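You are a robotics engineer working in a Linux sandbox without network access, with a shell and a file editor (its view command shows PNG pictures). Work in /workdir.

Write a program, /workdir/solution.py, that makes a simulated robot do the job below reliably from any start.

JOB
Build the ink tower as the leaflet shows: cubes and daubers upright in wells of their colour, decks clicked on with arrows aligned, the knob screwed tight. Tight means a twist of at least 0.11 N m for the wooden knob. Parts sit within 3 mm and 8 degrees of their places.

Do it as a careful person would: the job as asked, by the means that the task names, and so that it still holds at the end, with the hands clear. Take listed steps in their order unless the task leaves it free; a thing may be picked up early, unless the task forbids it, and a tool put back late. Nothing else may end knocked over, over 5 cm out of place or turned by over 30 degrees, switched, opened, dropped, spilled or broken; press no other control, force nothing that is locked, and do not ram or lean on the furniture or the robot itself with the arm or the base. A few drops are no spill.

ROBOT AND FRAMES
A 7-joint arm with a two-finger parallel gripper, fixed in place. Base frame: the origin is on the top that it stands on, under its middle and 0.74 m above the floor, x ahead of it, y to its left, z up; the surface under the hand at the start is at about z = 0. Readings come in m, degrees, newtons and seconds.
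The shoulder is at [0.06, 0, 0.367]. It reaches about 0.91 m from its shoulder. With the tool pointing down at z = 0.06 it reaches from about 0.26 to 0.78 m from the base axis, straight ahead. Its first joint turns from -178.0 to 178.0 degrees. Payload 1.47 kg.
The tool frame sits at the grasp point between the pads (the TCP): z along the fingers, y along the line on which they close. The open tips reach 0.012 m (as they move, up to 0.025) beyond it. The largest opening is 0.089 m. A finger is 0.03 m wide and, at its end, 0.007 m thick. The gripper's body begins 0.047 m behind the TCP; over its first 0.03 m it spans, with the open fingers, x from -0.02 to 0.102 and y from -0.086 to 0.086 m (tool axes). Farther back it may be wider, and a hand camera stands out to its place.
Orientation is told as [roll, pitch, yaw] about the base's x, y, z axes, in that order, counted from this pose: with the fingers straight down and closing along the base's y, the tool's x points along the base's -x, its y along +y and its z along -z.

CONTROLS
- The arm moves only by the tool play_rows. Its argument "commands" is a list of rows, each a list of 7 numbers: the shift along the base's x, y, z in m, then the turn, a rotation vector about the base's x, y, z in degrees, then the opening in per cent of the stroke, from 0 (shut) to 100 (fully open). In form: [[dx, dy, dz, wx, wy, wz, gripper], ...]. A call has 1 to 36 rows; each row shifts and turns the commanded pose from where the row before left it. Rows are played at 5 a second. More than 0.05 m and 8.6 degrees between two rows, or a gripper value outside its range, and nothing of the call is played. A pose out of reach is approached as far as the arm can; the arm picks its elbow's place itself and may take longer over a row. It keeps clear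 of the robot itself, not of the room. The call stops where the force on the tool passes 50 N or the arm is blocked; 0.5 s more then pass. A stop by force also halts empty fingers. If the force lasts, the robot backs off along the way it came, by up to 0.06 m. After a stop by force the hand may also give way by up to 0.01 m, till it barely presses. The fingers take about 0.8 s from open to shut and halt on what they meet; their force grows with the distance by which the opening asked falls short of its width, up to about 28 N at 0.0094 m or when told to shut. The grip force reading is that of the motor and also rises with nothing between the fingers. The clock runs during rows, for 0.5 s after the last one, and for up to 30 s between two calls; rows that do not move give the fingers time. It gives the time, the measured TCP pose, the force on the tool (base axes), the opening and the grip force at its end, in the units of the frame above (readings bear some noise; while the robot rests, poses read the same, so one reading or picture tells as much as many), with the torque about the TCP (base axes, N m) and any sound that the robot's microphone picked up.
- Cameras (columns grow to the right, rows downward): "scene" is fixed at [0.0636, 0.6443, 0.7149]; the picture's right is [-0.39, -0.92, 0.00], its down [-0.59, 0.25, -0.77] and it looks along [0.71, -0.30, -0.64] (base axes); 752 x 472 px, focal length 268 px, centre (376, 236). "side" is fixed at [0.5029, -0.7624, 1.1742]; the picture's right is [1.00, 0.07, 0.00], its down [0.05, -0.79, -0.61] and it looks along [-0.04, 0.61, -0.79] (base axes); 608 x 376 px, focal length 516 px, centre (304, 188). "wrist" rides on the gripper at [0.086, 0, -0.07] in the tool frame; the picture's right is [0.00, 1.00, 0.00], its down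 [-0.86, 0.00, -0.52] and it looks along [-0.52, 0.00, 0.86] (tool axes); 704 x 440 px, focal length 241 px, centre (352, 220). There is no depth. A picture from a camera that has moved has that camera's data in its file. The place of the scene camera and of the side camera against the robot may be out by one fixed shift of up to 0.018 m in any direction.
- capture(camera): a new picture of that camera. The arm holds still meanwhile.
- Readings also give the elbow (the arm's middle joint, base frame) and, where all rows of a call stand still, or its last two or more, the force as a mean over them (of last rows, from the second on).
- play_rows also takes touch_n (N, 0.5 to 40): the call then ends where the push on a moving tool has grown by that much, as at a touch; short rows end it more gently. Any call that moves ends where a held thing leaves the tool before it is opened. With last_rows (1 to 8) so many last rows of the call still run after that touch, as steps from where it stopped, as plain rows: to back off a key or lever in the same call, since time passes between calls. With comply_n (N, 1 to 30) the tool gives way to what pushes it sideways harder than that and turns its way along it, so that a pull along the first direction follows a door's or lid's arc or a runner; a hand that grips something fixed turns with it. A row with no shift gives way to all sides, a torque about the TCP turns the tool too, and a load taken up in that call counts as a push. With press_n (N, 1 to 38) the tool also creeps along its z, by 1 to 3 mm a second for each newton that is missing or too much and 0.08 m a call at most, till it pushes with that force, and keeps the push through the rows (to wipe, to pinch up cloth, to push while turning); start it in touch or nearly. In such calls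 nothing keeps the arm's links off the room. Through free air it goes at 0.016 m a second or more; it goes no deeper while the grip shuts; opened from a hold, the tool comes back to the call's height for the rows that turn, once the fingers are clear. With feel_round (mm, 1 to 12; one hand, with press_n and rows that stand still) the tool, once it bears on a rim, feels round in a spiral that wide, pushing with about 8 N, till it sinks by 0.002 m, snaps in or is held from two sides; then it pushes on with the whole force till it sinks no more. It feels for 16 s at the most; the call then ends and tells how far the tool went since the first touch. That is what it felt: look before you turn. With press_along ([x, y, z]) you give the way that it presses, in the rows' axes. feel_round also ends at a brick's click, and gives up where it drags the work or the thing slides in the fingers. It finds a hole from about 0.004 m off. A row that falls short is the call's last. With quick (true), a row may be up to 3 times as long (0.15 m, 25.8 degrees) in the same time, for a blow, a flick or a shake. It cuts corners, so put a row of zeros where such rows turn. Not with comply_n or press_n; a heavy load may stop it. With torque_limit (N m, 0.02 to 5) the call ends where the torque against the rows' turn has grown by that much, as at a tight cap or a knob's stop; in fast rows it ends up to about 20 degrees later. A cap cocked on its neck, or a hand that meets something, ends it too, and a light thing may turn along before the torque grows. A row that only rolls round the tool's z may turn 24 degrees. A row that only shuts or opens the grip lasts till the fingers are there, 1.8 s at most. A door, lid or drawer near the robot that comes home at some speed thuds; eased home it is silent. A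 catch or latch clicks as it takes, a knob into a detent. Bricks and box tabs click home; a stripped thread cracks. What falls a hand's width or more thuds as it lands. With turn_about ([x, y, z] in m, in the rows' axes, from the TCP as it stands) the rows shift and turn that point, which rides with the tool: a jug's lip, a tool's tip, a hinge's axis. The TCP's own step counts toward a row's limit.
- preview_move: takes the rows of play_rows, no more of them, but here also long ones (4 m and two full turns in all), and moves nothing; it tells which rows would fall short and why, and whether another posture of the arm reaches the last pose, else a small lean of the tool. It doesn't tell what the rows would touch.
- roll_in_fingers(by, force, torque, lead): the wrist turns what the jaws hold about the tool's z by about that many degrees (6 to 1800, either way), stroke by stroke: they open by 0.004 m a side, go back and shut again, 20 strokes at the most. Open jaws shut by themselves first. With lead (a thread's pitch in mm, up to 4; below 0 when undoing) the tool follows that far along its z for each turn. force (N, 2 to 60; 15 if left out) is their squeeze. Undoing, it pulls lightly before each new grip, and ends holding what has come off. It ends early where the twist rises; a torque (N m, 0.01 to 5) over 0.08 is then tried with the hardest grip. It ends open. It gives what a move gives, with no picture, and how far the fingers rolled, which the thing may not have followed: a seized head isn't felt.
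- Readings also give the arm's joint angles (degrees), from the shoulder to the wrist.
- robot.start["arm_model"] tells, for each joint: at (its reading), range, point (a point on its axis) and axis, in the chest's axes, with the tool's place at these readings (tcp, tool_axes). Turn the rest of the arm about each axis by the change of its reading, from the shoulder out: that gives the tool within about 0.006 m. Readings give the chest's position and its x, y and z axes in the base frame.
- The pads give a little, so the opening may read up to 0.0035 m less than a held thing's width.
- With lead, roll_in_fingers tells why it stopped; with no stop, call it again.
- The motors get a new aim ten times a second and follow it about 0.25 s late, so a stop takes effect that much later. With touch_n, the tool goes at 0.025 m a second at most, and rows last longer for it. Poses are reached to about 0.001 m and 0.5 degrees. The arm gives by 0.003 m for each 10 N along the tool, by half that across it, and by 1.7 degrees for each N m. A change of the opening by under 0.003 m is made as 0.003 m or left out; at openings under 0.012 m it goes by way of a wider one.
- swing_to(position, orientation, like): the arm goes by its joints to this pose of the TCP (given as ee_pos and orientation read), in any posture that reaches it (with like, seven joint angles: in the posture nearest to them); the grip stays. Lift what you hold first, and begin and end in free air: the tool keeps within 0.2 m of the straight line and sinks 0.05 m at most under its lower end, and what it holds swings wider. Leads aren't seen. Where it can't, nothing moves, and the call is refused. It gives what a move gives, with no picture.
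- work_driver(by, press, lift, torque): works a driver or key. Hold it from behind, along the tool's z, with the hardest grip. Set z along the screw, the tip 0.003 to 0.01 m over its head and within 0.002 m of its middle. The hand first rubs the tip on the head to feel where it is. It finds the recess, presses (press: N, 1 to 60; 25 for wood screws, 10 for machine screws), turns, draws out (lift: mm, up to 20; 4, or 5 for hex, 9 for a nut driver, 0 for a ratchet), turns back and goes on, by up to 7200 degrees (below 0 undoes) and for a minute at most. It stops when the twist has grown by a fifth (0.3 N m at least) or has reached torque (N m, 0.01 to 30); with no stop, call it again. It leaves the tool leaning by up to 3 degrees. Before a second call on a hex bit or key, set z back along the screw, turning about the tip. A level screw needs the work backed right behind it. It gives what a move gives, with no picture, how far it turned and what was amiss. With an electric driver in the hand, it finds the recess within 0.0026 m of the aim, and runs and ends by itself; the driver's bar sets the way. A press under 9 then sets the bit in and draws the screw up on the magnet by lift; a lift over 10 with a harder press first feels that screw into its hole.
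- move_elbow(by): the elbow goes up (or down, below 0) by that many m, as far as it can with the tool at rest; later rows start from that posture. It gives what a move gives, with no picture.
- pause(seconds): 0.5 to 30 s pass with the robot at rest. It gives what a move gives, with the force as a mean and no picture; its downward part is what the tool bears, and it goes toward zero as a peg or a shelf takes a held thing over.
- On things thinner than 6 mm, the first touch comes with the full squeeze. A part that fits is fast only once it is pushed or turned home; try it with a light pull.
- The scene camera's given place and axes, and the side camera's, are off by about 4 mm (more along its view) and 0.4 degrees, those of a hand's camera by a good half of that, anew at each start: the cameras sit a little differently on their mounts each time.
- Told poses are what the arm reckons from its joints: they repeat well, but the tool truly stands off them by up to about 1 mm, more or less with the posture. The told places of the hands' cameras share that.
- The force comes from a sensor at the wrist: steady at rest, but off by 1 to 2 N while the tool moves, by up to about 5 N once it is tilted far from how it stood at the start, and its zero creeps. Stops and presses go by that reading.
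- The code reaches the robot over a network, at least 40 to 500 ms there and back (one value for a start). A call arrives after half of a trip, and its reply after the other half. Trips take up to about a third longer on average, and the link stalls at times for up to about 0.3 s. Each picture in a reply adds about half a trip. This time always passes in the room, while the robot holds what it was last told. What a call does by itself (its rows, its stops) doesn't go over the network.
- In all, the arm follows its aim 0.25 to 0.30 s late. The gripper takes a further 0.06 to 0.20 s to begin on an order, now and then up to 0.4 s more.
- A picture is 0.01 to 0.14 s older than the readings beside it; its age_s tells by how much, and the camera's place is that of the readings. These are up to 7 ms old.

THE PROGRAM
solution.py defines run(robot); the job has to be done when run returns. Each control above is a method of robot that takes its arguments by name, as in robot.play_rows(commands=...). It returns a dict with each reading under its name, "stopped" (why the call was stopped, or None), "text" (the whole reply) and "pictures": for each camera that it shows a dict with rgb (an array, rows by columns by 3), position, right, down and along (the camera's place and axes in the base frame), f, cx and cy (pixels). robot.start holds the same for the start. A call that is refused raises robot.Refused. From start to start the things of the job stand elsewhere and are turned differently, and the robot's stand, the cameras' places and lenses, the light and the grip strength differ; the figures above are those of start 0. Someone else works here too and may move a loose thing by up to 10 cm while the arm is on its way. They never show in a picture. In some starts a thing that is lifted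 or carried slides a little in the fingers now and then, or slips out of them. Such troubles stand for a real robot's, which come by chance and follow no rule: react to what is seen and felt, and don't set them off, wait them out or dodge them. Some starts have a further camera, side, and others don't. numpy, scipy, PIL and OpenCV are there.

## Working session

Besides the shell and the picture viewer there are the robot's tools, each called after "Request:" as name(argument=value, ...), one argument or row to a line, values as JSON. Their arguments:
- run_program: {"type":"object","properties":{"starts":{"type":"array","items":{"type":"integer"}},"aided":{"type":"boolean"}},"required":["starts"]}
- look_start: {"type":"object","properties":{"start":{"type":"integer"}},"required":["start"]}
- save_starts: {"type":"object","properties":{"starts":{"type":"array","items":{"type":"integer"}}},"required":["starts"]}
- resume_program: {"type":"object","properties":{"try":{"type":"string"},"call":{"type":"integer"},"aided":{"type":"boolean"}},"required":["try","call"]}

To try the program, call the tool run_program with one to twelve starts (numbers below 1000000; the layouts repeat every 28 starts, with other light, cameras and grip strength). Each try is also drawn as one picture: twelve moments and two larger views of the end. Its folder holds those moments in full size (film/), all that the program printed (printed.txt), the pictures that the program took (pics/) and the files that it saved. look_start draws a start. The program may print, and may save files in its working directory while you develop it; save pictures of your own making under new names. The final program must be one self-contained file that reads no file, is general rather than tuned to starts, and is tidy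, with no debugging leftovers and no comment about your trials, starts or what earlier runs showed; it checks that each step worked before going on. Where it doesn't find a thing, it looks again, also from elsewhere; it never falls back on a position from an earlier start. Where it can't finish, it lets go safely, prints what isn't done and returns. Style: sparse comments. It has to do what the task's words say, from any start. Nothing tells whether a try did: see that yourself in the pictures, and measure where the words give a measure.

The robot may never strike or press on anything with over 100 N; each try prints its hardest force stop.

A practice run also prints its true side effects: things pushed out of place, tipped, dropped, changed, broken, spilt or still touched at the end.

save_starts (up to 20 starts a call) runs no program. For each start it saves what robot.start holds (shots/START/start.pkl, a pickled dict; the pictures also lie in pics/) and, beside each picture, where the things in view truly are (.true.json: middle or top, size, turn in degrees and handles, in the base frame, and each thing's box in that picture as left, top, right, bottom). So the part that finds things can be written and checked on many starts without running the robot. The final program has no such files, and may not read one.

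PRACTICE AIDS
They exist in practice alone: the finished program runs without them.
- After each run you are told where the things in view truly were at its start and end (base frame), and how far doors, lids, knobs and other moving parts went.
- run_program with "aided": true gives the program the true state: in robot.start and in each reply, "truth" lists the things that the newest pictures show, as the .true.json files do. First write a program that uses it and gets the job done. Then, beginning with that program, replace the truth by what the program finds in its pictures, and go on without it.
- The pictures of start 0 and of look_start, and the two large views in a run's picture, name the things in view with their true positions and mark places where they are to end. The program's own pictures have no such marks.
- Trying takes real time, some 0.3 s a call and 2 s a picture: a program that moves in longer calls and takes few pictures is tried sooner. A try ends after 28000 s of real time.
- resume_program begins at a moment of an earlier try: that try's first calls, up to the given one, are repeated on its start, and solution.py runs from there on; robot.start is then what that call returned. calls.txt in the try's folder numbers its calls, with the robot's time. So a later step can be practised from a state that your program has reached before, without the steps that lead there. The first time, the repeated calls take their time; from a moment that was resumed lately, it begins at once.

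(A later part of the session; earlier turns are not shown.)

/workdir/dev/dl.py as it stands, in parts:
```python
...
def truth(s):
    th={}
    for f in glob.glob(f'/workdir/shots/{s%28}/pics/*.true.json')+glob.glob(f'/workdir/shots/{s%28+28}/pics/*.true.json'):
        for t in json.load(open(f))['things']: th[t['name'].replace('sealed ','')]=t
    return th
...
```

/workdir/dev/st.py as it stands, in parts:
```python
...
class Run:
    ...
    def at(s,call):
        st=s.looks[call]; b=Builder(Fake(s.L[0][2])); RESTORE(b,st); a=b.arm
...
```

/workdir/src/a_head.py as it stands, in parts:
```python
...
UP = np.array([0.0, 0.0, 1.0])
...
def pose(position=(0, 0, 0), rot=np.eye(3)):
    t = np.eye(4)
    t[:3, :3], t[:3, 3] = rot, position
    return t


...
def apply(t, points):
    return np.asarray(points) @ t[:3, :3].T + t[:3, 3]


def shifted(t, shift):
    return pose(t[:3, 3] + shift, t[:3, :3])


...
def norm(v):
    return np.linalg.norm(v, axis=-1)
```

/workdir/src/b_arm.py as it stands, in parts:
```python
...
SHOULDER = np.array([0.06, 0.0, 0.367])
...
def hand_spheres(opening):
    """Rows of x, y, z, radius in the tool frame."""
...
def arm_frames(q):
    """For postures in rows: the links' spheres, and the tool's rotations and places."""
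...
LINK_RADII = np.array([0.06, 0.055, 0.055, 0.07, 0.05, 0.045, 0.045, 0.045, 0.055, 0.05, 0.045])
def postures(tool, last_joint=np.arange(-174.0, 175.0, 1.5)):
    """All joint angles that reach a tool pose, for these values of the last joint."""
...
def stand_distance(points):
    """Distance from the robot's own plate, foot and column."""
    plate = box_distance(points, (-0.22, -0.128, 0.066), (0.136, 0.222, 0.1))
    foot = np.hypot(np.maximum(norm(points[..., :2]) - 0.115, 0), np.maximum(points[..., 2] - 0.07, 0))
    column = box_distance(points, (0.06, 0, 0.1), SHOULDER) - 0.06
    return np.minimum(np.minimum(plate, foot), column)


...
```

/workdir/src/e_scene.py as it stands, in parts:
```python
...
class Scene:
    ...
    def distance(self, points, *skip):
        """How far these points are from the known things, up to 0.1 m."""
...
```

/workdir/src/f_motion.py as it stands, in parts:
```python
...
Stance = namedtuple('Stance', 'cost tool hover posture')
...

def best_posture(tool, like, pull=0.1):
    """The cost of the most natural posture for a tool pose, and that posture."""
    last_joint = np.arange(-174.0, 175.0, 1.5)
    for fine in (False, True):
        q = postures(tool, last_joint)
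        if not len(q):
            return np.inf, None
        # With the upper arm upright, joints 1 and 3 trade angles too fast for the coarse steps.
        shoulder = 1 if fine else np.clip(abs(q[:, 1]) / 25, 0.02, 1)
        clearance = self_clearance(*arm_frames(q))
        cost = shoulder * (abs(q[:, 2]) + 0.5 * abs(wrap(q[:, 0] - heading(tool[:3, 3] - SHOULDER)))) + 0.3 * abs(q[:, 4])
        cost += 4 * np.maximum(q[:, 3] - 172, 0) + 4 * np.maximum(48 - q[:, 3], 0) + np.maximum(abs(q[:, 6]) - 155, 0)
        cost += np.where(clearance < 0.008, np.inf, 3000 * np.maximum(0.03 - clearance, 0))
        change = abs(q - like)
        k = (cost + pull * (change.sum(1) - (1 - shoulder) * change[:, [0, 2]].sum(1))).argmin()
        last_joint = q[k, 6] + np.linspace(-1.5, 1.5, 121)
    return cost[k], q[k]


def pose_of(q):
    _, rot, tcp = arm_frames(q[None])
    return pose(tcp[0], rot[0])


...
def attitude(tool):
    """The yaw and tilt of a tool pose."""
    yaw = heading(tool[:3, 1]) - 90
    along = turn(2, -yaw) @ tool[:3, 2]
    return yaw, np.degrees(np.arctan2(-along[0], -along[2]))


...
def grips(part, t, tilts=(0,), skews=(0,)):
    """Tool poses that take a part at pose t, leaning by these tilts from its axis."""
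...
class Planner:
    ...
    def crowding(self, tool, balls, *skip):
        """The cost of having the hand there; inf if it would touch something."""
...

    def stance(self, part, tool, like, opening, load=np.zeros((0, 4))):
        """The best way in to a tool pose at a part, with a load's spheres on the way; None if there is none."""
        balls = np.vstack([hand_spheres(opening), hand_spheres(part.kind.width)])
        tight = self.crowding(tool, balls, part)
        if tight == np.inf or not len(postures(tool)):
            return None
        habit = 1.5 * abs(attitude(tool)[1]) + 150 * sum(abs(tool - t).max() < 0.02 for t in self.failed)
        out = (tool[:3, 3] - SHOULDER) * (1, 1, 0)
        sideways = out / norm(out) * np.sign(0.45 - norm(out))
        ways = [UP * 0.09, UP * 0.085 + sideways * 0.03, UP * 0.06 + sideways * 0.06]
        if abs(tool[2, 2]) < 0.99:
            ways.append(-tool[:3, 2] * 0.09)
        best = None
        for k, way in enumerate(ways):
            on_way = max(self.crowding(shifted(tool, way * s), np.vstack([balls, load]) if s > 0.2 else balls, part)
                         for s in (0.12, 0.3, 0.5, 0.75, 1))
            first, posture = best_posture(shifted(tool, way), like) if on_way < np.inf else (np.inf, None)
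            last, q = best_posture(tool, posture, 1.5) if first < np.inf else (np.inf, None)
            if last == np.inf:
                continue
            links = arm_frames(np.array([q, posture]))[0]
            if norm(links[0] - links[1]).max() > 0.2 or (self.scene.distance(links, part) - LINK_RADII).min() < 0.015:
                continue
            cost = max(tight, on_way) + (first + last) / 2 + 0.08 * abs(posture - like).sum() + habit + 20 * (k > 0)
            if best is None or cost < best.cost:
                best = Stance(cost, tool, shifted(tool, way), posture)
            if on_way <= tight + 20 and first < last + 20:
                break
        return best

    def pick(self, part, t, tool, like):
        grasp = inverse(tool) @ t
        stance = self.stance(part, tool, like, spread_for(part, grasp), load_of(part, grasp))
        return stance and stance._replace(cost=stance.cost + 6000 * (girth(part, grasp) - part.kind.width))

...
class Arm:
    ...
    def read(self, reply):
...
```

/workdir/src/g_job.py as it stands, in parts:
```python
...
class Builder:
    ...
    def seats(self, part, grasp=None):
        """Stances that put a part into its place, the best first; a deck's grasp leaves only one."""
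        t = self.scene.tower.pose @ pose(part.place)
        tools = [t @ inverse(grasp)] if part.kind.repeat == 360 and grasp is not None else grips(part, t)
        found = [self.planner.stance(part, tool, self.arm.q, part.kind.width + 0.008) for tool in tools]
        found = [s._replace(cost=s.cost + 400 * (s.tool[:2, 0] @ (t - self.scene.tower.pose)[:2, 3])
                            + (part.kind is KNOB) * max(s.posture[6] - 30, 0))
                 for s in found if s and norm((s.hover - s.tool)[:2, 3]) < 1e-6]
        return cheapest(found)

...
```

Request:
run_program(
  starts=[10],
)

```text
start 10: the program ran to its end; ended at 261 s after 156 calls; force stops 0; side effects: none; picture: runs/014_start10/film.png
truly, at the start (base frame, m): tower base middle [0.286, 0.004, 0.03], turned -24.0 degrees; sealed pink cube middle [0.116, 0.33, 0.011], turned -28.0 degrees; sealed orange cube middle [0.721, -0.101, 0.011], turned 122.0 degrees; sealed red cube middle [0.063, 0.252, 0.011], turned -47.0 degrees; sealed purple cube middle [0.277, 0.406, 0.011], turned 122.0 degrees; sealed yellow cube middle [0.272, 0.538, 0.011], turned 21.0 degrees; sealed green cube middle [0.328, -0.234, 0.011], turned -135.0 degrees; sealed teal cube middle [0.293, 0.155, 0.011], turned -145.0 degrees; sealed blue cube middle [0.376, -0.143, 0.011], turned 140.0 degrees; pink dauber middle [0.684, 0.042, 0.02], turned -70.0 degrees; red dauber middle [0.389, 0.184, 0.02], turned -21.0 degrees; green dauber middle [0.409, 0.218, 0.02], turned -29.0 degrees; blue dauber middle [0.073, 0.443, 0.02], turned -132.0 degrees; cube deck middle [0.248, 0.299, 0.025], turned 130.0 degrees; dauber deck middle [0.532, -0.024, 0.033], turned -141.0 degrees; wooden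 knob middle [0.695, -0.044, 0.015], turned 176.0 degrees
truly, at the end (base frame, m): tower base middle [0.285, -0.093, 0.03], turned -27.0 degrees; sealed pink cube middle [0.2, 0.479, 0.011], turned -29.0 degrees; sealed orange cube middle [0.721, -0.101, 0.011], turned 122.0 degrees; sealed red cube middle [0.063, 0.252, 0.011], turned -47.0 degrees; sealed purple cube middle [0.277, 0.406, 0.011], turned 122.0 degrees; sealed yellow cube middle [0.272, 0.538, 0.011], turned 21.0 degrees; sealed green cube middle [0.328, -0.234, 0.011], turned -135.0 degrees; sealed teal cube middle [0.293, 0.155, 0.011], turned -145.0 degrees; sealed blue cube middle [0.376, -0.143, 0.011], turned 140.0 degrees; pink dauber middle [0.684, 0.042, 0.02], turned -70.0 degrees; red dauber middle [0.389, 0.184, 0.02], turned -21.0 degrees; green dauber middle [0.409, 0.218, 0.02], turned -29.0 degrees; blue dauber middle [0.073, 0.443, 0.02], turned -132.0 degrees; cube deck middle [0.248, 0.299, 0.025], turned 130.0 degrees; dauber deck middle [0.532, -0.024, 0.033], turned -141.0 degrees; wooden knob middle [0.695, -0.044, 0.015], turned 176.0 degrees
Trouble: the tower base is not where it was seen
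Trouble: there is no way to bring the pink cube to its place
Trouble: there is no way to bring the pink cube to its place
Trouble: there is no way to bring the pink cube to its place
Trouble: there is no way to bring the pink cube to its place
Trouble: there is no way to bring the pink cube to its place
Trouble: there is no way to bring the pink cube to its place
Trouble: there is no way to bring the pink cube to its place
Trouble: there is no way to bring the pink cube to its place
Not done: pink cube, orange cube, red cube, purple cube, cube deck, yellow cube, green cube, teal cube, blue cube, dauber deck, pink dauber, red dauber, green dauber, blue dauber, knob
```

```bash
cd /workdir; grep -v 'swing\|play' runs/014_start10/my.txt | head -40; cat src/c_models.py; cat dev/st.py dev/tail.py dev/rec.py
```

```text
      found yellow cube 0.77 [ 0.28  0.53 -0.  ] lean 0
      found orange cube 0.75 [ 0.72 -0.1  -0.  ] lean 0
survey [0.48 0.22] 48.00000000000001 ['red cube']
      confirm tower base score 0.13 share 0.00 [ -0.34 -28.33]
      found tower base 0.73 [ 0.29 -0.09 -0.  ] lean 0
!! TROUBLE the tower base is not where it was seen call 13
calibrated [-0.04  0.68 -5.8 ] [286.04 -93.1 ] [0.63 0.77 0.86 0.92]
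      confirm pink dauber score -1.00 share 0.96 [5.21 0.72]
   search red cube ['red cube']
   search red cube ['red cube']
   search red cube ['red cube']
   search red cube ['red cube']
      found red cube 0.89 [ 0.06  0.25 -0.  ] lean 0
   search red cube []
== pink cube call 35 time 89.2
   pick pink cube cost 10 [-208.   -0.] [ 0.  0. 90.] 
      confirm cube deck score -1.00 share 0.00 [0. 0.]
   seen [-5.67  1.9   0.  ]
   gripped [-0.49  0.02 -0.  ] share 0.77
!! TROUBLE there is no way to bring the pink cube to its place call 43
   set down [0.2  0.48 0.03] [-210.   -0.]
      confirm cube deck score -1.00 share 0.00 [0. 0.]
   pick pink cube cost 0 [-210.   -0.] [ 0.  0. 90.] 
      confirm cube deck score -1.00 share 0.00 [0. 0.]
   seen [ 0.08 -0.37 -0.  ]
   gripped [-0.35  0.05 -0.  ] share 0.81
!! TROUBLE there is no way to bring the pink cube to its place call 58
   set down [0.2  0.48 0.03] [-210.   -0.]
      confirm cube deck score -1.00 share 0.00 [0. 0.]
   pick pink cube cost 0 [-210.   -0.] [ 0.  0. 90.] 
      confirm cube deck score -1.00 share 0.00 [0. 0.]
   seen [ 0.4  -0.48  0.  ]
   gripped [-0.91 -0.   -0.  ] share 0.81
!! TROUBLE there is no way to bring the pink cube to its place call 73
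   set down [0.2  0.48 0.03] [-210.   -0.]
      confirm cube deck score -1.00 share 0.00 [0. 0.]
   pick pink cube cost 0 [-210.   -0.] [ 0.  0. 90.] 
      confirm cube deck score -1.00 share 0.00 [0. 0.]
   seen [0.95 0.   0.  ]
   gripped [-0.15  0.03 -0.  ] share 0.82
# ---------------------------------------------------------------- models of the parts

COLOURS = {
    'pink': (228, 150, 178), 'orange': (228, 165, 98), 'red': (222, 64, 60),
    'purple': (128, 72, 152), 'yellow': (236, 222, 80), 'green': (100, 165, 68),
    'teal': (48, 165, 165), 'blue': (72, 108, 192), 'wood': (228, 192, 130),
    'white': (224, 221, 215), 'grey': (160, 157, 155), 'black': (52, 48, 44),
    'table': (208, 192, 155)}
INKS = list(COLOURS)[:8]
CORNERS = np.array([(-1, -1), (1, -1), (1, 1), (-1, 1)])
WELL_PITCH = 0.029


def rectangle(half_x, half_y=None, centre=(0, 0)):
    return CORNERS * (half_x, half_y or half_x) + np.array(centre)


def rounded(half, radius):
    a = np.radians(np.arange(4)[:, None] * 90 + (180, 225, 270))
    return (CORNERS[:, None] * (half - radius) + radius * np.stack([np.cos(a), np.sin(a)], -1)).reshape(-1, 2)


def circle(radius, centre=(0, 0), sides=20):
    a = np.arange(sides) * 2 * np.pi / sides
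    return radius * (1 + 3.3 / sides ** 2) * np.c_[np.cos(a), np.sin(a)] + centre


class Solid:
    """A convex slab between two heights, perhaps tapered or with a hole; given in mm."""

    def __init__(self, outline, z0, z1, colour, hole=None, taper=1.0, pale=0.0, sharp=True):
        self.name = colour
        self.colour = np.multiply(COLOURS[colour], 1 - pale) + 255 * pale
        self.walls, points, tangents = [], [], []
        for ring in [outline] + ([] if hole is None else [hole]):
            low = np.c_[ring, np.full(len(ring), z0)] * MM
            high = np.c_[ring * taper, np.full(len(ring), z1)] * MM
            normals = np.cross(np.roll(low, -1, 0) - low, high - low)
            normals /= norm(normals)[:, None]
            self.walls.append(np.c_[normals, (normals * low).sum(1)])
            lines = [(high, np.roll(high, -1, 0))]
            if z1 - z0 > 0.5:
                lines += [(low, np.roll(low, -1, 0)), (low, high)]
            for a, b in (pair for starts, ends in lines for pair in zip(starts, ends)):
                count = max(1, int(norm(b - a) / 0.002))
                points.append(a + (b - a) * ((np.arange(count) + 0.5) / count)[:, None])
                tangents.append(np.tile((b - a) / norm(b - a), (count, 1)))
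        self.walls[0] = np.vstack([self.walls[0], (0, 0, 1, z1 * MM), (0, 0, -1, -z0 * MM)])
        points, tangents = np.vstack(points), np.vstack(tangents)
        self.low, self.high = points.min(0), points.max(0)
        self.edges = np.c_[points, tangents][:len(points) if sharp else 0]

    def moved(self, shift, sharp):
        twin = copy.copy(self)
        twin.walls = [np.c_[w[:, :3], w[:, 3] + w[:, :3] @ shift] for w in self.walls]
        twin.low, twin.high = self.low + shift, self.high + shift
        twin.edges = (self.edges + np.r_[shift, 0, 0, 0])[:None if sharp else 0]
        return twin

    def cast(self, origin, rays):
        """Where rays enter (inf if they miss), and the normals there."""
        spans = []
        for planes in self.walls:
            slope = rays @ planes[:, :3].T
            t = (planes[:, 3] - planes[:, :3] @ origin) / np.where(slope == 0, 1e-12, slope)
            spans.append((np.where(slope < 0, t, -np.inf), np.where(slope < 0, np.inf, t)))
        enter, leave = spans[0][0].max(1), spans[0][1].min(1)
        normal = self.walls[0][spans[0][0].argmax(1), :3]
        if len(spans) > 1:
            wall = spans[1][1].min(1)
            hollow = (spans[1][0].max(1) < enter) & (enter < wall)
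            enter = np.where(hollow, wall, enter)
            normal[hollow] = -self.walls[1][spans[1][1].argmin(1)[hollow], :3]
        return np.where((enter < leave) & (enter > 0), enter, np.inf), normal


class Model:
    def __init__(self, solids, inks=()):
        self.solids, self.inks = solids, inks
        self.edges = np.vstack([s.edges for s in solids])
        self.low = np.min([s.low for s in solids], 0)
        self.high = np.max([s.high for s in solids], 0)
        self.centre, self.radius = (self.low + self.high) / 2, norm(self.high - self.low) / 2

    def plus(self, other, shift):
        """This model with another on it; only the topmost deck's edges are kept for measuring."""
        deck = len(other.inks) > 1
        solids = [s.moved(np.zeros(3), not deck) for s in self.solids]
        return Model(solids + [s.moved(shift, deck) for s in other.solids], other.inks if deck else self.inks)

    def distance(self, points):
        """A lower bound of the distance from the model."""
        return np.min([(points @ s.walls[0][:, :3].T - s.walls[0][:, 3]).max(-1) for s in self.solids], 0)


def cube_model(ink):
    return Model([Solid(rounded(15.8, 2.4), 0, 10.5, 'black'), Solid(rounded(16, 2.4), 10.5, 18.1, ink),
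                  Solid(rounded(15.8, 2.4), 18.1, 20.8, 'black'),
                  Solid(rectangle(14.5), 20.8, 20.85, ink, sharp=False),
                  Solid(rectangle(13.5), 20.85, 20.9, 'white', sharp=False),
                  Solid(circle(13.15), 20.9, 20.95, ink, pale=0.1)], [ink])


def dauber_model(ink):
    return Model([Solid(circle(8.75), 0, 30.6, ink), Solid(circle(7.8), 30.6, 35.6, ink, pale=0.2),
                  Solid(circle(7.8), 35.6, 40, ink, taper=0.52, pale=0.2)], [ink])


def knob_model():
    return Model([Solid(circle(8.7), 0, 11, 'wood'), Solid(circle(9.5), 11, 14, 'wood', taper=15 / 9.5),
                  Solid(circle(15), 14, 25, 'wood'), Solid(circle(15), 25, 29, 'wood', taper=0.67)], ['wood'])


def deck_model(inks, floor, post, top, round_wells=False):
    solids = [Solid(rounded(50.8, 4), floor - 5, floor, 'white'),
              Solid(np.array([(0, -49.5), (7.3, -34), (-7.3, -34)]), floor, floor + 0.2, 'black'),
              Solid(rectangle(8.8), floor, post, 'white')]
    if floor > 5:
        solids.append(Solid(rounded(60, 8), 0, floor - 5, 'grey', sharp=False))
    solids.append(Solid(circle(4), post, top, 'grey') if round_wells else Solid(rectangle(5, 3.5), post, top, 'white'))
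    for ink, at in zip(inks, CORNERS * WELL_PITCH / MM):
        if round_wells:
            solids.append(Solid(circle(13, at), floor, floor + 9, ink, hole=circle(9.7, at)))
        else:
            solids.append(Solid(rectangle(19.45, None, at), floor, floor + 5.9, ink, hole=rectangle(16.7, None, at)))
    return Model(solids, inks)


def backdrop_model():
    """The leaflet and the wall behind it: x leads back from the leaflet's foot, y is up."""
    return Model([Solid(np.array([(0, 0), (200, 0), (200, 270), (140, 270)]), -212, 212, 'white', sharp=False),
                  Solid(rectangle(150, 500, (350, 500)), -1000, 1000, 'white', sharp=False)])


def stand_model():
    return Model([Solid(rectangle(178, 175, (-42, 47)), 66, 100, 'black', sharp=False),
                  Solid(circle(112), 0, 66, 'black', sharp=False),
                  Solid(circle(62, (60, 0)), 100, 400, 'white', sharp=False)])


def hand_model(opening):
    """What the gripper hides from its camera, in the tool frame."""
    tip, half = tip_reach(opening) / MM, opening / MM / 2
    solids = [Solid(rectangle(26, 70), -120, -41, 'black')]
    for s in (-1, 1):
        solids += [Solid(rectangle(17.5, 6.5, (0, s * (half + 6.5))), tip - 45, tip + 2, 'black'),
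                   Solid(rectangle(20, 24, (0, s * (half + 25))), tip - 80, tip - 33, 'black')]
    return Model(solids)


# offline access to the program's state at each picture of a run
from v1 import *
_t=open('/workdir/dev/tail.py').read(); exec(_t[_t.index('def RESTORE'):_t.index('def run(')])
class Fake:
    Refused=KeyError
    def __init__(s,d): s.start=dict(d,stopped=None)
class Run:
    def __init__(s,name):
        s.d=glob.glob(f'/workdir/runs/{name}*')[0]; s.L=readlog(s.d); s.S=[]
        with open(s.d+'/state.pkl','rb') as f:
            while True:
                try: s.S.append(pickle.load(f))
                except EOFError: break
        s.looks={t['call']:t for t in s.S if t['tag']=='look'}
    def at(s,call):
        st=s.looks[call]; b=Builder(Fake(s.L[0][2])); RESTORE(b,st); a=b.arm
        return b,View(pic(s.L[call][2]['pictures']['wrist']),a.tool,a.correction,np.clip(a.width,.002,STROKE))


import time as _time, traceback as _tb, pickle as _pk, os as _os
np.set_printoptions(precision=2, suppress=True, linewidth=250)
_F = []
def LOG(*a):
    if not _F: _F.append(open('my.txt', 'w'))
    print(*a, file=_F[0], flush=True)
_run = run
_R, _B = [], []
def NCALL(): return len(_R[0].log) - 1
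def SNAP(tag):
    b = _B[0]; sc, arm = b.scene, b.arm
    st = dict(tag=tag, call=NCALL(), corr=arm.correction, held=arm.held and arm.held.name, grasp=arm.grasp, aim=arm.aim, opening=arm.opening,
              offsets=list(arm.offsets), tool=arm.tool, width=arm.width, q=arm.q, poses={p.name: (p.pose, p.last_seen) for p in [sc.tower] + sc.loose}, back=[t for _, t in sc.backdrop],
              own={k: v for k, v in vars(b).items() if k not in ('scene', 'planner', 'arm') and isinstance(v, (np.ndarray, float, int, type(None)))})
    with open('state.pkl', 'ab') as f: _pk.dump(st, f)
_init, _look, _install = Builder.__init__, Arm.look, Builder.install
def _i(self, robot): _B.append(self); _init(self, robot)
def _l(self):
    v = _look(self); SNAP('look'); return v
def _in(self, part): SNAP('install'); return _install(self, part)
Builder.__init__, Arm.look, Builder.install = _i, _l, _in
def RESTORE(b, st):
    sc, arm = b.scene, b.arm
    for p in list(sc.loose):
        if p.name not in st['poses']: sc.build_in(p)
    for p in [sc.tower] + sc.loose:
        p.pose, p.last_seen = st['poses'][p.name]
        if p.name == st['held']: arm.held = p
    sc.backdrop = [(backdrop_model(), t) for t in st['back']]
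    arm.correction, arm.grasp, arm.aim, arm.opening, arm.tool, arm.width, arm.q = (st[k] for k in ('corr', 'grasp', 'aim', 'opening', 'tool', 'width', 'q'))
    arm.offsets = st.get('offsets', [])
    vars(b).update(st['own'])
def run(robot):
    _R.append(Recorder(robot)); t0 = _time.time()
    try: (globals().get('EXTRA') or _run)(_R[0])
    except SystemExit: pass
    except Exception: LOG(_tb.format_exc()); print(_tb.format_exc()[-300:])
    LOG('END real %.0f cpu %.0f calls %d' % (_time.time() - t0, _time.process_time(), NCALL()))


class Recorder:
    def __init__(self, robot):
        self._r, self.Refused, self.start, self.log = robot, robot.Refused, robot.start, []
        self._keep('start', {}, robot.start)

    def _keep(self, name, kw, out):
        import pickle
        o = out
        if isinstance(out, dict):
            o = dict(out)
            o['pictures'] = {k: {a: (b if a != 'rgb' else None) for a, b in p.items()} for k, p in out.get('pictures', {}).items()}
        self.log.append((name, kw, o))
        with open('log.pkl', 'ab') as f:
            pickle.dump((name, kw, o), f)

    def __getattr__(self, name):
        def call(**kw):
            try:
                out = getattr(self._r, name)(**kw)
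            except self.Refused as e:
                self._keep(name, kw, 'REFUSED ' + str(e))
                raise
            self._keep(name, kw, out)
            return out
        return call
```

View /workdir/runs/014_start10/film.png

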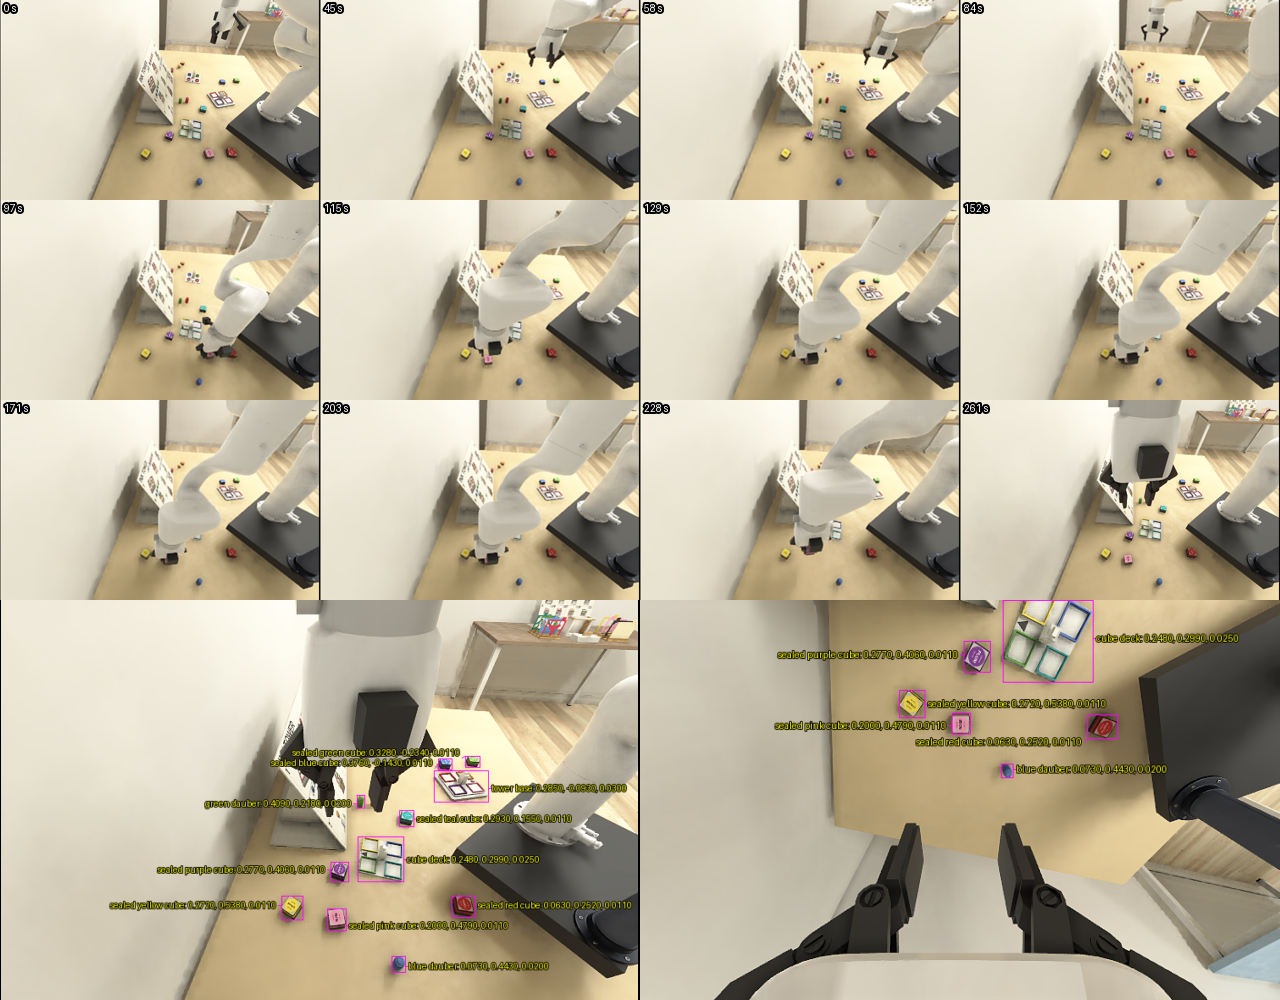

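```bash
cd /workdir/dev; export OMP_NUM_THREADS=1 OPENBLAS_NUM_THREADS=1; cat v1.py | head -20; cat p1.py; cat > q1.py <<'E'
from st import *
r=Run('014'); print(sorted(r.looks)[:30])
b,v=r.at(42)
part=b.arm.held; print(part.name, b.scene.tower.pose[:3,3])
t=b.scene.tower.pose@pose(part.place)
for tool in grips(part,t):
    print(tool[:3,3], np.round(attitude(tool)), 'crowd', b.planner.crowding(tool,np.vstack([hand_spheres(.04),hand_spheres(.032)]),part), 'stand %.3f'%(stand_distance(apply(tool,hand_spheres(.04)[:,:3]))-hand_spheres(.04)[:,3]).min())
    for z in (0,.03,.06,.09):
        c,q=best_posture(shifted(tool,UP*z),b.arm.q); print('   ',z,c,None if q is None else q.round(), len(postures(shifted(tool,UP*z))))
    s=b.planner.stance(part,tool,b.arm.q,.04); print(s and (s.cost,(s.hover-s.tool)[:3,3]))
E
python q1.py
```

```text
from dl import *; core(globals())
base=deck_model(['pink','orange','red','purple'],15,51,59)
def toolof(o): return pose(o['ee_pos'],Rotation.from_euler('xyz',o['orientation'],degrees=True).as_matrix()@DOWN)
M={'tower base':base,'cube deck':deck_model(['yellow','green','teal','blue'],5,41,49),'dauber deck':deck_model(['pink','red','green','blue'],5,56,66,True),'wooden knob':knob_model()}
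for i in INKS: M[i+' cube']=cube_model(i)
for i in ('pink','red','green','blue'): M[i+' dauber']=dauber_model(i)
def tp(t): return pose((*t['centre'][:2],0),turn(2,t['yaw']))
if __name__=='__main__':
  ims=[]
  for s in (0,10):
    L=readlog(f'../runs/005_start{s}'); T=truth(s); V=[]; t0=time.time()
    for n,kw,o in L:
        if 'ee_pos' in o: last=o
        if n=='capture': V.append(View(pic(o['pictures']['wrist']),tool=toolof(last)))
    print(time.time()-t0); t0=time.time()
    for sub in (V[5:],V[6:],V[4:],V[5:8]):
        C,t=calibrate(sub,base,tp(T['tower base']))
        print(s,C[:3,3]*1000,Rotation.from_matrix(C[:3,:3]).as_rotvec(degrees=True),t[:3,3]*1000,heading(t[:3,0]),T['tower base']['centre'],time.time()-t0)
    C,t=calibrate(V[5:],base,tp(T['tower base']))
    for v in V: v.camera=v.told@C
# offline planner test with true poses
from v1 import *
class Fake:
    Refused=KeyError
    def __init__(s,d): s.start=dict(d,stopped=None)
def setup(s):
    d=pickle.load(open(f'../shots/{s}/start.pkl','rb')); T=truth(s); b=Builder(Fake(d)); sc=b.scene
    for p in [sc.tower]+sc.loose:
        n=p.name if p.name!='knob' else 'wooden knob'
        p.pose=p.last_seen=tp(T[n]) if n in T else pose((.02,.3,0))
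    f=f'/tmp/leaf{s}.npy'
    if not os.path.exists(f): np.save(f,find_leaflet([View(d['pictures']['wrist'],toolof(d))]))
    sc.backdrop=[(backdrop_model(),np.load(f))]
    b.table=np.array([p.pose[:2,3] for p in [sc.tower]+sc.loose]); return b
def go(b,q,out):
    ch=next(b.planner.routes(b.arm.q,q,b.arm.spheres(),b.arm.held),None)
    if ch is None: out.append('NOROUTE'); 
    elif len(ch)>1: out.append('v%d'%len(ch))
    b.arm.q=q
if __name__=='__main__':
  for s in map(int,sys.argv[1:]):
    b=setup(s); sc=b.scene; arm=b.arm; t0=time.time(); line=[]
    for p in list(sc.loose):
        out=[]; show=False
        try:
            if p.kind.name=='deck':
                for o in b.neighbours(sc.tower,.2):
                    if o is p: continue
                    later=Planner(sc.at_turn_of(o)).all_picks(o,arm.q)
                    if not (later and later[0].cost<330):
                        st,_=b.choose_pick(o,True); g=inverse(st.tool)@o.pose; o.pose=b.resting_place(o,st.tool,g,arm.q).tool@g; out.append('EARLY %s %.0f@%.0f'%(o.name,st.cost,attitude(st.tool)[1])); show=True
            for k in range(3):
                st,aside=b.choose_pick(p,False); arm.width=.06; go(b,st.posture,out)
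                out.append('%.0f'%st.cost+('@%.0f'%attitude(st.tool)[1] if aside else '')); show|=aside or st.cost>150
                arm.held=p; arm.grasp=inverse(st.tool)@p.pose; arm.width=p.kind.width
                if not aside: break
                r=b.resting_place(p,st.tool,arm.grasp,arm.q); go(b,r.posture,out); p.pose=r.tool@arm.grasp; arm.held=None
            se=b.seats(p,arm.grasp)
            if not se: out.append('NOSEAT')
            else: go(b,se[0].posture,out); out.append('s%.0f'%se[0].cost+('F' if abs(se[0].posture[4])>100 else '')); show|=se[0].cost>150
        except Trouble as e: out.append('NO '+str(e))
        arm.held=None; sc.build_in(p)
        if show or 'NO' in ''.join(out): line.append(p.name+' '+' '.join(out))
    t=sc.backdrop[0][1]; print(s,'%.0fs leaf %.2f %.2f %.0f'%(time.time()-t0,t[0,3],t[1,3],heading(t[:,0])),' | '.join(line),flush=True)
[3, 5, 7, 9, 11, 13, 15, 17, 19, 21, 25, 29, 31, 33, 35, 37, 42, 45, 52, 57, 60, 67, 72, 75, 82, 87, 90, 97, 102, 105]
pink cube [ 0.29 -0.09 -0.  ]
[ 0.25 -0.11  0.05] [-27.  -0.] crowd inf stand 0.017
    0 86.89121927890662 [-40.  12.  20. 175.  32.  -8. 155.] 541
    0.03 115.99222965123731 [-77.  -3.  58. 178.  31.   5. 158.] 378
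    0.06 83.40367271770538 [-48. -17.  29. 179.  28.  17. 160.] 307
    0.09 119.37424546625117 [  14.    4.  -46.  150. -173.  -27.  -11.] 303
None
[ 0.25 -0.11  0.05] [63. -0.] crowd 85.06944444444476 stand 0.054
    0 43.97104354802123 [-21.  12. -17. 176. -27.  -8. 106.] 524
    0.03 104.0968561981957 [ 11.  -3. -50. 178. -27.   4. 105.] 370
    0.06 77.63224089050985 [-11. -17. -29. 179. -27.  17. 104.] 295
    0.09 72.00075014919642 [-13. -29. -26. 179. -25.  30. 103.] 291
(np.float64(148.56689211865012), array([ 0.03, -0.01,  0.09]))
[ 0.25 -0.11  0.05] [-207.    0.] crowd 111.1111111111118 stand 0.067
    0 43.971043548021235 [-21.  12. -17. 176. -27.  -8.  16.] 552
    0.03 104.096856198196 [ 11.  -3. -50. 178. -27.   4.  15.] 392
    0.06 77.63224089050982 [-11. -17. -29. 179. -27.  17.  14.] 307
    0.09 133.0992454662513 [  14.    4.  -46.  150. -173.  -27.  169.] 303
(np.float64(239.05012789613443), array([0.  , 0.  , 0.09]))
[ 0.25 -0.11  0.05] [-117.    0.] crowd 85.06944444444476 stand 0.054
    0 43.97104354802123 [-21.  12. -17. 176. -27.  -8. -74.] 516
    0.03 104.096856198196 [ 11.  -3. -50. 178. -27.   4. -75.] 376
    0.06 74.02622422505524 [ -16.    9.  -16.  150. -173.  -21.   79.] 299
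    0.09 119.3742454662513 [  14.    4.  -46.  150. -173.  -27.   79.] 299
(np.float64(162.9668921186501), array([ 0.03, -0.01,  0.09]))
```

```bash
cd /workdir; cat src/e_scene.py
```

```text
# ---------------------------------------------------------------- the things on the table

# width: between the fingers; tips: the fingertips' height in an upright grip; lowest: that of a
# leaning finger's corner; depth: how far the part sinks into its place; repeat: its symmetry in degrees;
# inks: the colours it comes in; leans: the ways in which it can lie.
Kind = namedtuple('Kind', 'name width tips lowest depth repeat inks leans')
CUBE = Kind('cube', 0.032, 0.0085, 0.003, 0.006, 90, INKS, (0, 90, 180))
DAUBER = Kind('dauber', 0.0177, 0.013, 0.003, 0.009, 0, ['pink', 'red', 'green', 'blue'], (0, 90))
KNOB = Kind('knob', 0.03, 0.012, 0.003, 0.009, 0, ['wood'], (0, 90, 180))
DECK = Kind('deck', 0.018, 0.02, 0.015, 0.008, 360, None, (0,))


def yaw_of(t):
    """The heading of a standing or a fallen part."""
    return heading(t[:3, 2 if abs(t[2, 2]) < 0.7 else 0])


class Part:
    """A part, its pose if known, and the place in the tower where it belongs."""

    def __init__(self, name, kind, model, place=None):
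        self.name, self.kind, self.model, self.place = name, kind, model, place
        self.pose = None
        self.last_seen = None

    def resting(self, point, lean, yaw):
        """The pose on the table at a point: upright (0), on its side (90) or on its head (180)."""
        rot = turn(2, yaw) @ turn(1, lean)
        middle = rot @ self.model.centre
        height = -(self.model.edges[:, :3] @ rot[2]).min() if lean else 0.0
        return pose((point[0] - middle[0], point[1] - middle[1], height), rot)

    def yaws(self, lean):
        return np.arange(0, 360 if lean == 90 else self.kind.repeat or 1, 15)

    def lean(self):
        return np.degrees(np.arccos(np.clip(self.pose[2, 2], -1, 1)))

    def middle(self):
        return apply(self.pose, self.model.centre)

    def spheres(self):
        """Rows of x, y, z, radius that stand in for the part while it is carried."""
        low, high = self.model.low, self.model.high
        counts = (np.ceil((high - low)[:2] / 0.03) + 1).astype(int)
        return np.array([(x, y, 0.003, 0.003) for x in np.linspace(low[0] + 0.003, high[0] - 0.003, counts[0])
                         for y in np.linspace(low[1] + 0.003, high[1] - 0.003, counts[1])])


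def tower_parts():
    """The base, and the other parts in the leaflet's order."""
    base = Part('tower base', DECK, deck_model(['pink', 'orange', 'red', 'purple'], 15, 51, 59))
    middle = Part('cube deck', DECK, deck_model(['yellow', 'green', 'teal', 'blue'], 5, 41, 49), UP * 0.051)
    top = Part('dauber deck', DECK._replace(tips=0.028), deck_model(DAUBER.inks, 5, 56, 66, True), UP * 0.092)
    knob = Part('knob', KNOB, knob_model(), UP * 0.149)
    parts = []
    for level, floor, kind, model, above in ((base, 0.015, CUBE, cube_model, middle), (middle, 0.056, CUBE, cube_model, top),
                                             (top, 0.097, DAUBER, dauber_model, knob)):
        parts += [Part(f'{ink} {kind.name}', kind, model(ink), np.r_[corner * WELL_PITCH, floor])
                  for ink, corner in zip(level.model.inks, CORNERS)] + [above]
    return base, parts


def find_leaflet(views):
    """The pose of the backdrop: a white board whose foot and sides border on bare table."""
    cell = 0.005
    grid = SHOULDER * (1, 1, 0) + np.stack([*np.meshgrid(*[np.arange(-1, 1, cell)] * 2), np.zeros((400, 400))], -1)
    ground, raised = (np.float32(np.clip(sum(v.paleness(grid + UP * z) for v in views), -1, 1)) for z in (0, 0.03))
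    near = np.stack(np.meshgrid(*[np.arange(-56, 57) * cell] * 2), -1)
    best = -np.inf, None
    for yaw in np.arange(0, 360, 2.0):
        back, side = np.moveaxis(near @ turn(2, yaw)[:2, :2], -1, 0)
        foot = np.sign(back) * (abs(back) < 0.025) * (abs(side) < 0.21)
        ends = np.sign(0.21 - abs(side)) * (abs(back - 0.016) < 0.015) * (abs(abs(side) - 0.21) < 0.05)
        score = sum(cv2.filter2D(layer, -1, np.float32(kernel / abs(kernel).sum()))
                    for layer, kernel in ((ground, foot), (raised, ends)))
        score[grid[..., :2] @ turn(2, yaw)[:2, 0] < 0.15] = -np.inf
        at = np.unravel_index(score.argmax(), score.shape)
        if score[at] > best[0]:
            best = score[at], pose(grid[at], turn(2, yaw) @ turn(0, 90))
    return best[1]


class Scene:
    """What is known to stand where."""

    def __init__(self):
        self.tower, self.loose = tower_parts()
        self.stand = stand_model(), np.eye(4)
        self.backdrop = []

    def bodies(self, *skip):
        return [(p.model, p.pose) for p in [self.tower] + self.loose
                if p.pose is not None and p not in skip] + self.backdrop

    def occluders(self, *skip):
        return self.bodies(*skip) + [self.stand]

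    def missing(self):
        return [p for p in [self.tower] + self.loose if p.pose is None]

    def distance(self, points, *skip):
        """How far these points are from the known things, up to 0.1 m."""
        nearest = np.full(points.shape[:-1], 0.1)
        for model, t in self.bodies(*skip):
            near = norm(points - apply(t, model.centre)) < model.radius + 0.1
            if near.any():
                nearest[near] = np.minimum(nearest[near], model.distance(apply(inverse(t), points[near])))
        return nearest

    def build_in(self, part):
        self.loose.remove(part)
        self.tower.model = self.tower.model.plus(part.model, part.place)

    def at_turn_of(self, part):
        """The scene as it will be when a part is due."""
        scene = copy.copy(self)
        scene.tower, scene.loose = copy.copy(self.tower), list(self.loose)
        while scene.loose[0] is not part:
            scene.build_in(scene.loose[0])
        return scene

    def identify(self, part, view, poses, reach):
        """The best pose of a part near these, its likeness, and the share of its edges that show."""
        model, others = part.model, self.occluders(part)
        score, t = view.match(model, poses, reach, others)
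        if score is None or score < 0.3:
            return t, score, 0.0
        if part.kind.name == 'deck' and len(poses) > 1:
            t = view.match(model, [t @ pose(rot=turn(2, yaw)) for yaw in (-5, 0, 5)], 0.005, others)[1]
        free_yaw = part.kind.repeat or abs(t[2, 2]) < 0.5
        t, share = view.fit(model, t, (5, 5, 0, 0, 0, 8 if free_yaw else 0), others, reaches=(3, 2, 1.5))
        score = view.match(model, [t], 0, others)[0]
        if part.kind.inks and view.ink_at(model, t, others, part.kind.inks) != model.inks[0]:
            return t, 0.0, 0.0
        return t, score, share

    def vacant(self, part, t):
        """Whether a part could be there, given the other things."""
        middle = apply(t, part.model.centre) * (1, 1, 0) + UP * 0.004
        radius = min(part.model.high[0], 0.045) - 0.005
        return self.distance(middle[None], part)[0] > radius and stand_distance(middle) > radius

    def candidates(self, part, views):
        """Rated poses of a part, the rating being its likeness in the two best views."""
        deck, found, tried = part.kind.name == 'deck', [], []
        others = self.occluders(part)
        seeds = [(view, point) for view in views for point in view.seeds(part.model, others, 2 if deck else 4)]
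        for view, point in sorted(seeds, key=lambda seed: norm(seed[0].camera[:3, 3] - seed[1])):
            if any(norm(point[:2] - p) < part.model.high[0] + 0.005 for p in tried):
                continue
            for lean in (0,) if part.last_seen is None else part.kind.leans:
                poses = [part.resting(point, lean, yaw) for yaw in part.yaws(lean)]
                t, score, share = self.identify(part, view, poses, 0.03 if deck else 0.015)
                if score is None or score < 0.55 or not self.vacant(part, t):
                    continue
                tried.append(apply(t, part.model.centre)[:2])
                scores = [v.match(part.model, [t], 0.008, others)[0] for v in views
                          if v is not view and v.sees(part.model, t) > 0.7]
                second = max([s for s in scores if s is not None], default=score - 0.05)
                found.append(((score + second) / 2 + 0.15 * (share - 0.6), part, t))
        return found

    def find(self, parts, views):
        """Search whole pictures for parts, the large ones first; tells which were found."""
        found = []
        for kinds in (['deck'], ['cube'], ['dauber', 'knob']):
            rated = [c for p in parts if p.kind.name in kinds for c in self.candidates(p, views)]
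            for rating, part, t in sorted(rated, key=lambda c: -c[0]):
                if rating > (0.68 if kinds == ['deck'] else 0.7) and part not in found and self.vacant(part, t):
                    part.pose = part.last_seen = t
                    found.append(part)
                    LOG('      found', part.name, '%.2f' % rating, t[:3, 3], 'lean %.0f' % part.lean()) if len(views) < 4 or rating < .8 else 0  #D
        return found

    def confirm(self, part, view, reach=0.008):
        """Refine a part's pose: True if it shows there, False if it doesn't, None if out of sight."""
        if view.sees(part.model, part.pose) < 0.45:
            return None
        t, score, share = self.identify(part, view, [part.pose], reach)
        LOG('      confirm', part.name, 'score %.2f share %.2f' % (score or -1, share), (t - part.pose)[:2, 3] * 1000) if (score or 0) + 0.4 * share < 0.95 else 0  #D
        if score is None:
            return None
        if score + 0.4 * share < 0.82:
            return False
        part.pose = part.last_seen = t
        return True

    def update(self, view, around, *skip):
        """Check the things near a point, and find those that are no longer where they were."""
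        near = [p for p in [self.tower] + self.loose
                if p.pose is not None and p not in skip and norm(p.pose[:2, 3] - around[:2]) < 0.2]
        measured = self.tower.pose
        doubtful = [p for p in near if self.confirm(p, view) is False]
        self.find(doubtful + self.missing(), [view])
        if measured is not None and norm((self.tower.pose - measured)[:3, 3]) < 0.005:
            self.tower.pose = measured
```

```bash
cd /workdir; python - <<'E'
import re
p='src/f_motion.py'; s=open(p).read()
s=s.replace('''def best_posture(tool, like, pull=0.1):
    """The cost of the most natural posture for a tool pose, and that posture."""
    last_joint = np.arange(-174.0, 175.0, 1.5)
    for fine in (False, True):
        q = postures(tool, last_joint)
        if not len(q):
''','''def best_posture(tool, like, pull=0.1, flipped=None):
    """The cost of the most natural posture for a tool pose, and that posture."""
    last_joint = np.arange(-174.0, 175.0, 1.5)
    for fine in (False, True):
        q = postures(tool, last_joint)
        if flipped is not None:
            q = q[(abs(q[:, 4]) > 90) == flipped]
        if not len(q):
''')
s=s.replace('''def pose_of(q):''','''def best_stroke(tool, way, like):
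    """The cost of coming straight in to a tool pose, and postures along the way; a flipped wrist reaches nearer."""
    best = np.inf, None
    for flipped in (False, True):
        costs, chain = [], [like]
        for share, pull in ((1, 0.1), (0.5, 1.5), (0, 1.5)):
            cost, q = best_posture(shifted(tool, way * share), chain[-1], pull, flipped)
            if cost == np.inf:
                break
            costs.append(cost + 25 * max(q[3] - 176, 0))
            chain.append(q)
        else:
            cost = (np.mean(costs) + max(costs)) / 2 + 0.08 * abs(chain[1] - like).sum()
            if cost < best[0] and abs(np.diff(chain[1:], axis=0)[:, 4:]).max() < 60:
                best = cost, np.array(chain[1:])
        if best[0] < 70:
            break
    return best


def pose_of(q):''')
old=s[s.index('    def stance(self'):s.index('    def pick(self, part, t, tool, like)')]
new='''    def stance(self, part, tool, like, opening, load=np.zeros((0, 4)), plumb=False):
        """The best way in to a tool pose at a part, with a load's spheres on the way; None if there is none."""
        balls = np.vstack([hand_spheres(opening), hand_spheres(part.kind.width)])
        tight = self.crowding(tool, balls, part)
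        if tight == np.inf or not len(postures(tool)):
            return None
        habit = 1.5 * abs(attitude(tool)[1]) + 150 * sum(abs(tool - t).max() < 0.02 for t in self.failed)
        out = (tool[:3, 3] - SHOULDER) * (1, 1, 0)
        sideways = out / norm(out) * np.sign(0.45 - norm(out))
        ways = [UP * 0.09, UP * 0.085 + sideways * 0.03, UP * 0.06 + sideways * 0.06]
        if abs(tool[2, 2]) < 0.99:
            ways.append(-tool[:3, 2] * 0.09)
        best = None
        for k, way in enumerate(ways[:1] if plumb else ways):
            on_way = max(self.crowding(shifted(tool, way * s), np.vstack([balls, load]) if s > 0.2 else balls, part)
                         for s in (0.12, 0.3, 0.5, 0.75, 1))
            effort, chain = best_stroke(tool, way, like) if on_way < np.inf else (np.inf, None)
            if chain is None:
                continue
            links = arm_frames(chain)[0]
            if norm(links[0] - links[-1]).max() > 0.2 or (self.scene.distance(links, part) - LINK_RADII).min() < 0.015:
                continue
            cost = max(tight, on_way) + effort + habit + 20 * (k > 0)
            if best is None or cost < best.cost:
                best = Stance(cost, tool, shifted(tool, way), chain[0])
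            if on_way <= tight + 20 and effort < 60:
                break
        return best

'''
s=s.replace(old,new); open(p,'w').write(s)
p='src/g_job.py'; s=open(p).read()
s=s.replace("found = [self.planner.stance(part, tool, self.arm.q, part.kind.width + 0.008) for tool in tools]","found = [self.planner.stance(part, tool, self.arm.q, part.kind.width + 0.008, plumb=True) for tool in tools]")
s=s.replace("""                            + (part.kind is KNOB) * max(s.posture[6] - 30, 0))
                 for s in found if s and norm((s.hover - s.tool)[:2, 3]) < 1e-6]""","""                            + (part.kind is KNOB) * max(s.posture[6] - 30, 0)) for s in found if s]""")
open(p,'w').write(s)
E
cat dev/dl.py | head -30; cd dev; export OMP_NUM_THREADS=1 OPENBLAS_NUM_THREADS=1; python q1.py | grep -v '^    '; python - <<'E'
from v1 import *
for s in range(28):
    c=truth(s)['tower base']['centre']; print(s,c[:2],'%.2f'%np.hypot(c[0]-.06,c[1]),end=' | ')
E
```

```text
import sys,pickle,glob,json,time,os,re
sys.path.insert(0,'/workdir')
import numpy as np,cv2
np.set_printoptions(precision=2,suppress=True,linewidth=170)
def core(g):
    g.setdefault('LOG',lambda *a:None); g.setdefault('NCALL',lambda:0)
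    src=''.join(open(f).read() for f in sorted(glob.glob('/workdir/src/*.py')))
    open('/tmp/core_%d.py'%os.getpid(),'w').write(src); exec(compile(src,'/tmp/core_%d.py'%os.getpid(),'exec'),g)
def readlog(d):
    out=[]
    with open(d+'/log.pkl','rb') as f:
        while True:
            try: out.append(pickle.load(f))
            except EOFError: break
    files={}
    for f in sorted(glob.glob(d+'/pics/*.png')): files.setdefault(f[:-4].split('_')[-1],[]).append(f)
    for n,kw,o in out:
        if isinstance(o,dict):
            for k,p in o['pictures'].items():
                p['file']=files[k].pop(0) if files.get(k) else None
    return out
def pic(p):
    return p if p['rgb'] is not None else dict(p,rgb=cv2.imread(p['file'])[...,::-1])
def truth(s):
    th={}
    for f in glob.glob(f'/workdir/shots/{s%28}/pics/*.true.json')+glob.glob(f'/workdir/shots/{s%28+28}/pics/*.true.json'):
        for t in json.load(open(f))['things']: th[t['name'].replace('sealed ','')]=t
    return th
def draw(view,model,t,others=(),half=80,S=480,col=(255,0,255)):
    c=view.project(t[:3,:3]@model.centre+t[:3,3])[0]; k=S/(2*half)
[3, 5, 7, 9, 11, 13, 15, 17, 19, 21, 25, 29, 31, 33, 35, 37, 42, 45, 52, 57, 60, 67, 72, 75, 82, 87, 90, 97, 102, 105]
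pink cube [ 0.29 -0.09 -0.  ]
[ 0.25 -0.11  0.05] [-27.  -0.] crowd inf stand 0.017
None
[ 0.25 -0.11  0.05] [63. -0.] crowd 85.06944444444476 stand 0.054
(np.float64(159.2768936589028), array([ 0.05, -0.03,  0.06]))
[ 0.25 -0.11  0.05] [-207.    0.] crowd 111.1111111111118 stand 0.067
(np.float64(251.33750070638305), array([0.  , 0.  , 0.09]))
[ 0.25 -0.11  0.05] [-117.    0.] crowd 85.06944444444476 stand 0.054
(np.float64(173.67689365890283), array([ 0.05, -0.03,  0.06]))
0 [0.36, -0.048] 0.30 | 1 [0.207, -0.361] 0.39 | 2 [0.206, -0.299] 0.33 | 3 [0.327, -0.081] 0.28 | 4 [0.153, -0.217] 0.24 | 5 [0.151, -0.301] 0.31 | 6 [0.228, -0.293] 0.34 | 7 [0.314, -0.208] 0.33 | 8 [0.32, -0.248] 0.36 | 9 [0.165, -0.345] 0.36 | 10 [0.286, 0.004] 0.23 | 11 [0.264, 0.118] 0.24 | 12 [0.361, 0.109] 0.32 | 13 [0.394, 0.256] 0.42 | 14 [0.257, -0.267] 0.33 | 15 [0.312, 0.368] 0.45 | 16 [0.218, -0.227] 0.28 | 17 [0.22, -0.288] 0.33 | 18 [0.286, -0.343] 0.41 | 19 [0.157, -0.287] 0.30 | 20 [0.337, 0.094] 0.29 | 21 [0.143, -0.298] 0.31 | 22 [0.385, 0.122] 0.35 | 23 [0.285, -0.34] 0.41 | 24 [0.32, -0.272] 0.38 | 25 [0.443, -0.062] 0.39 | 26 [0.03, -0.328] 0.33 | 27 [0.114, -0.304] 0.31 | 
```

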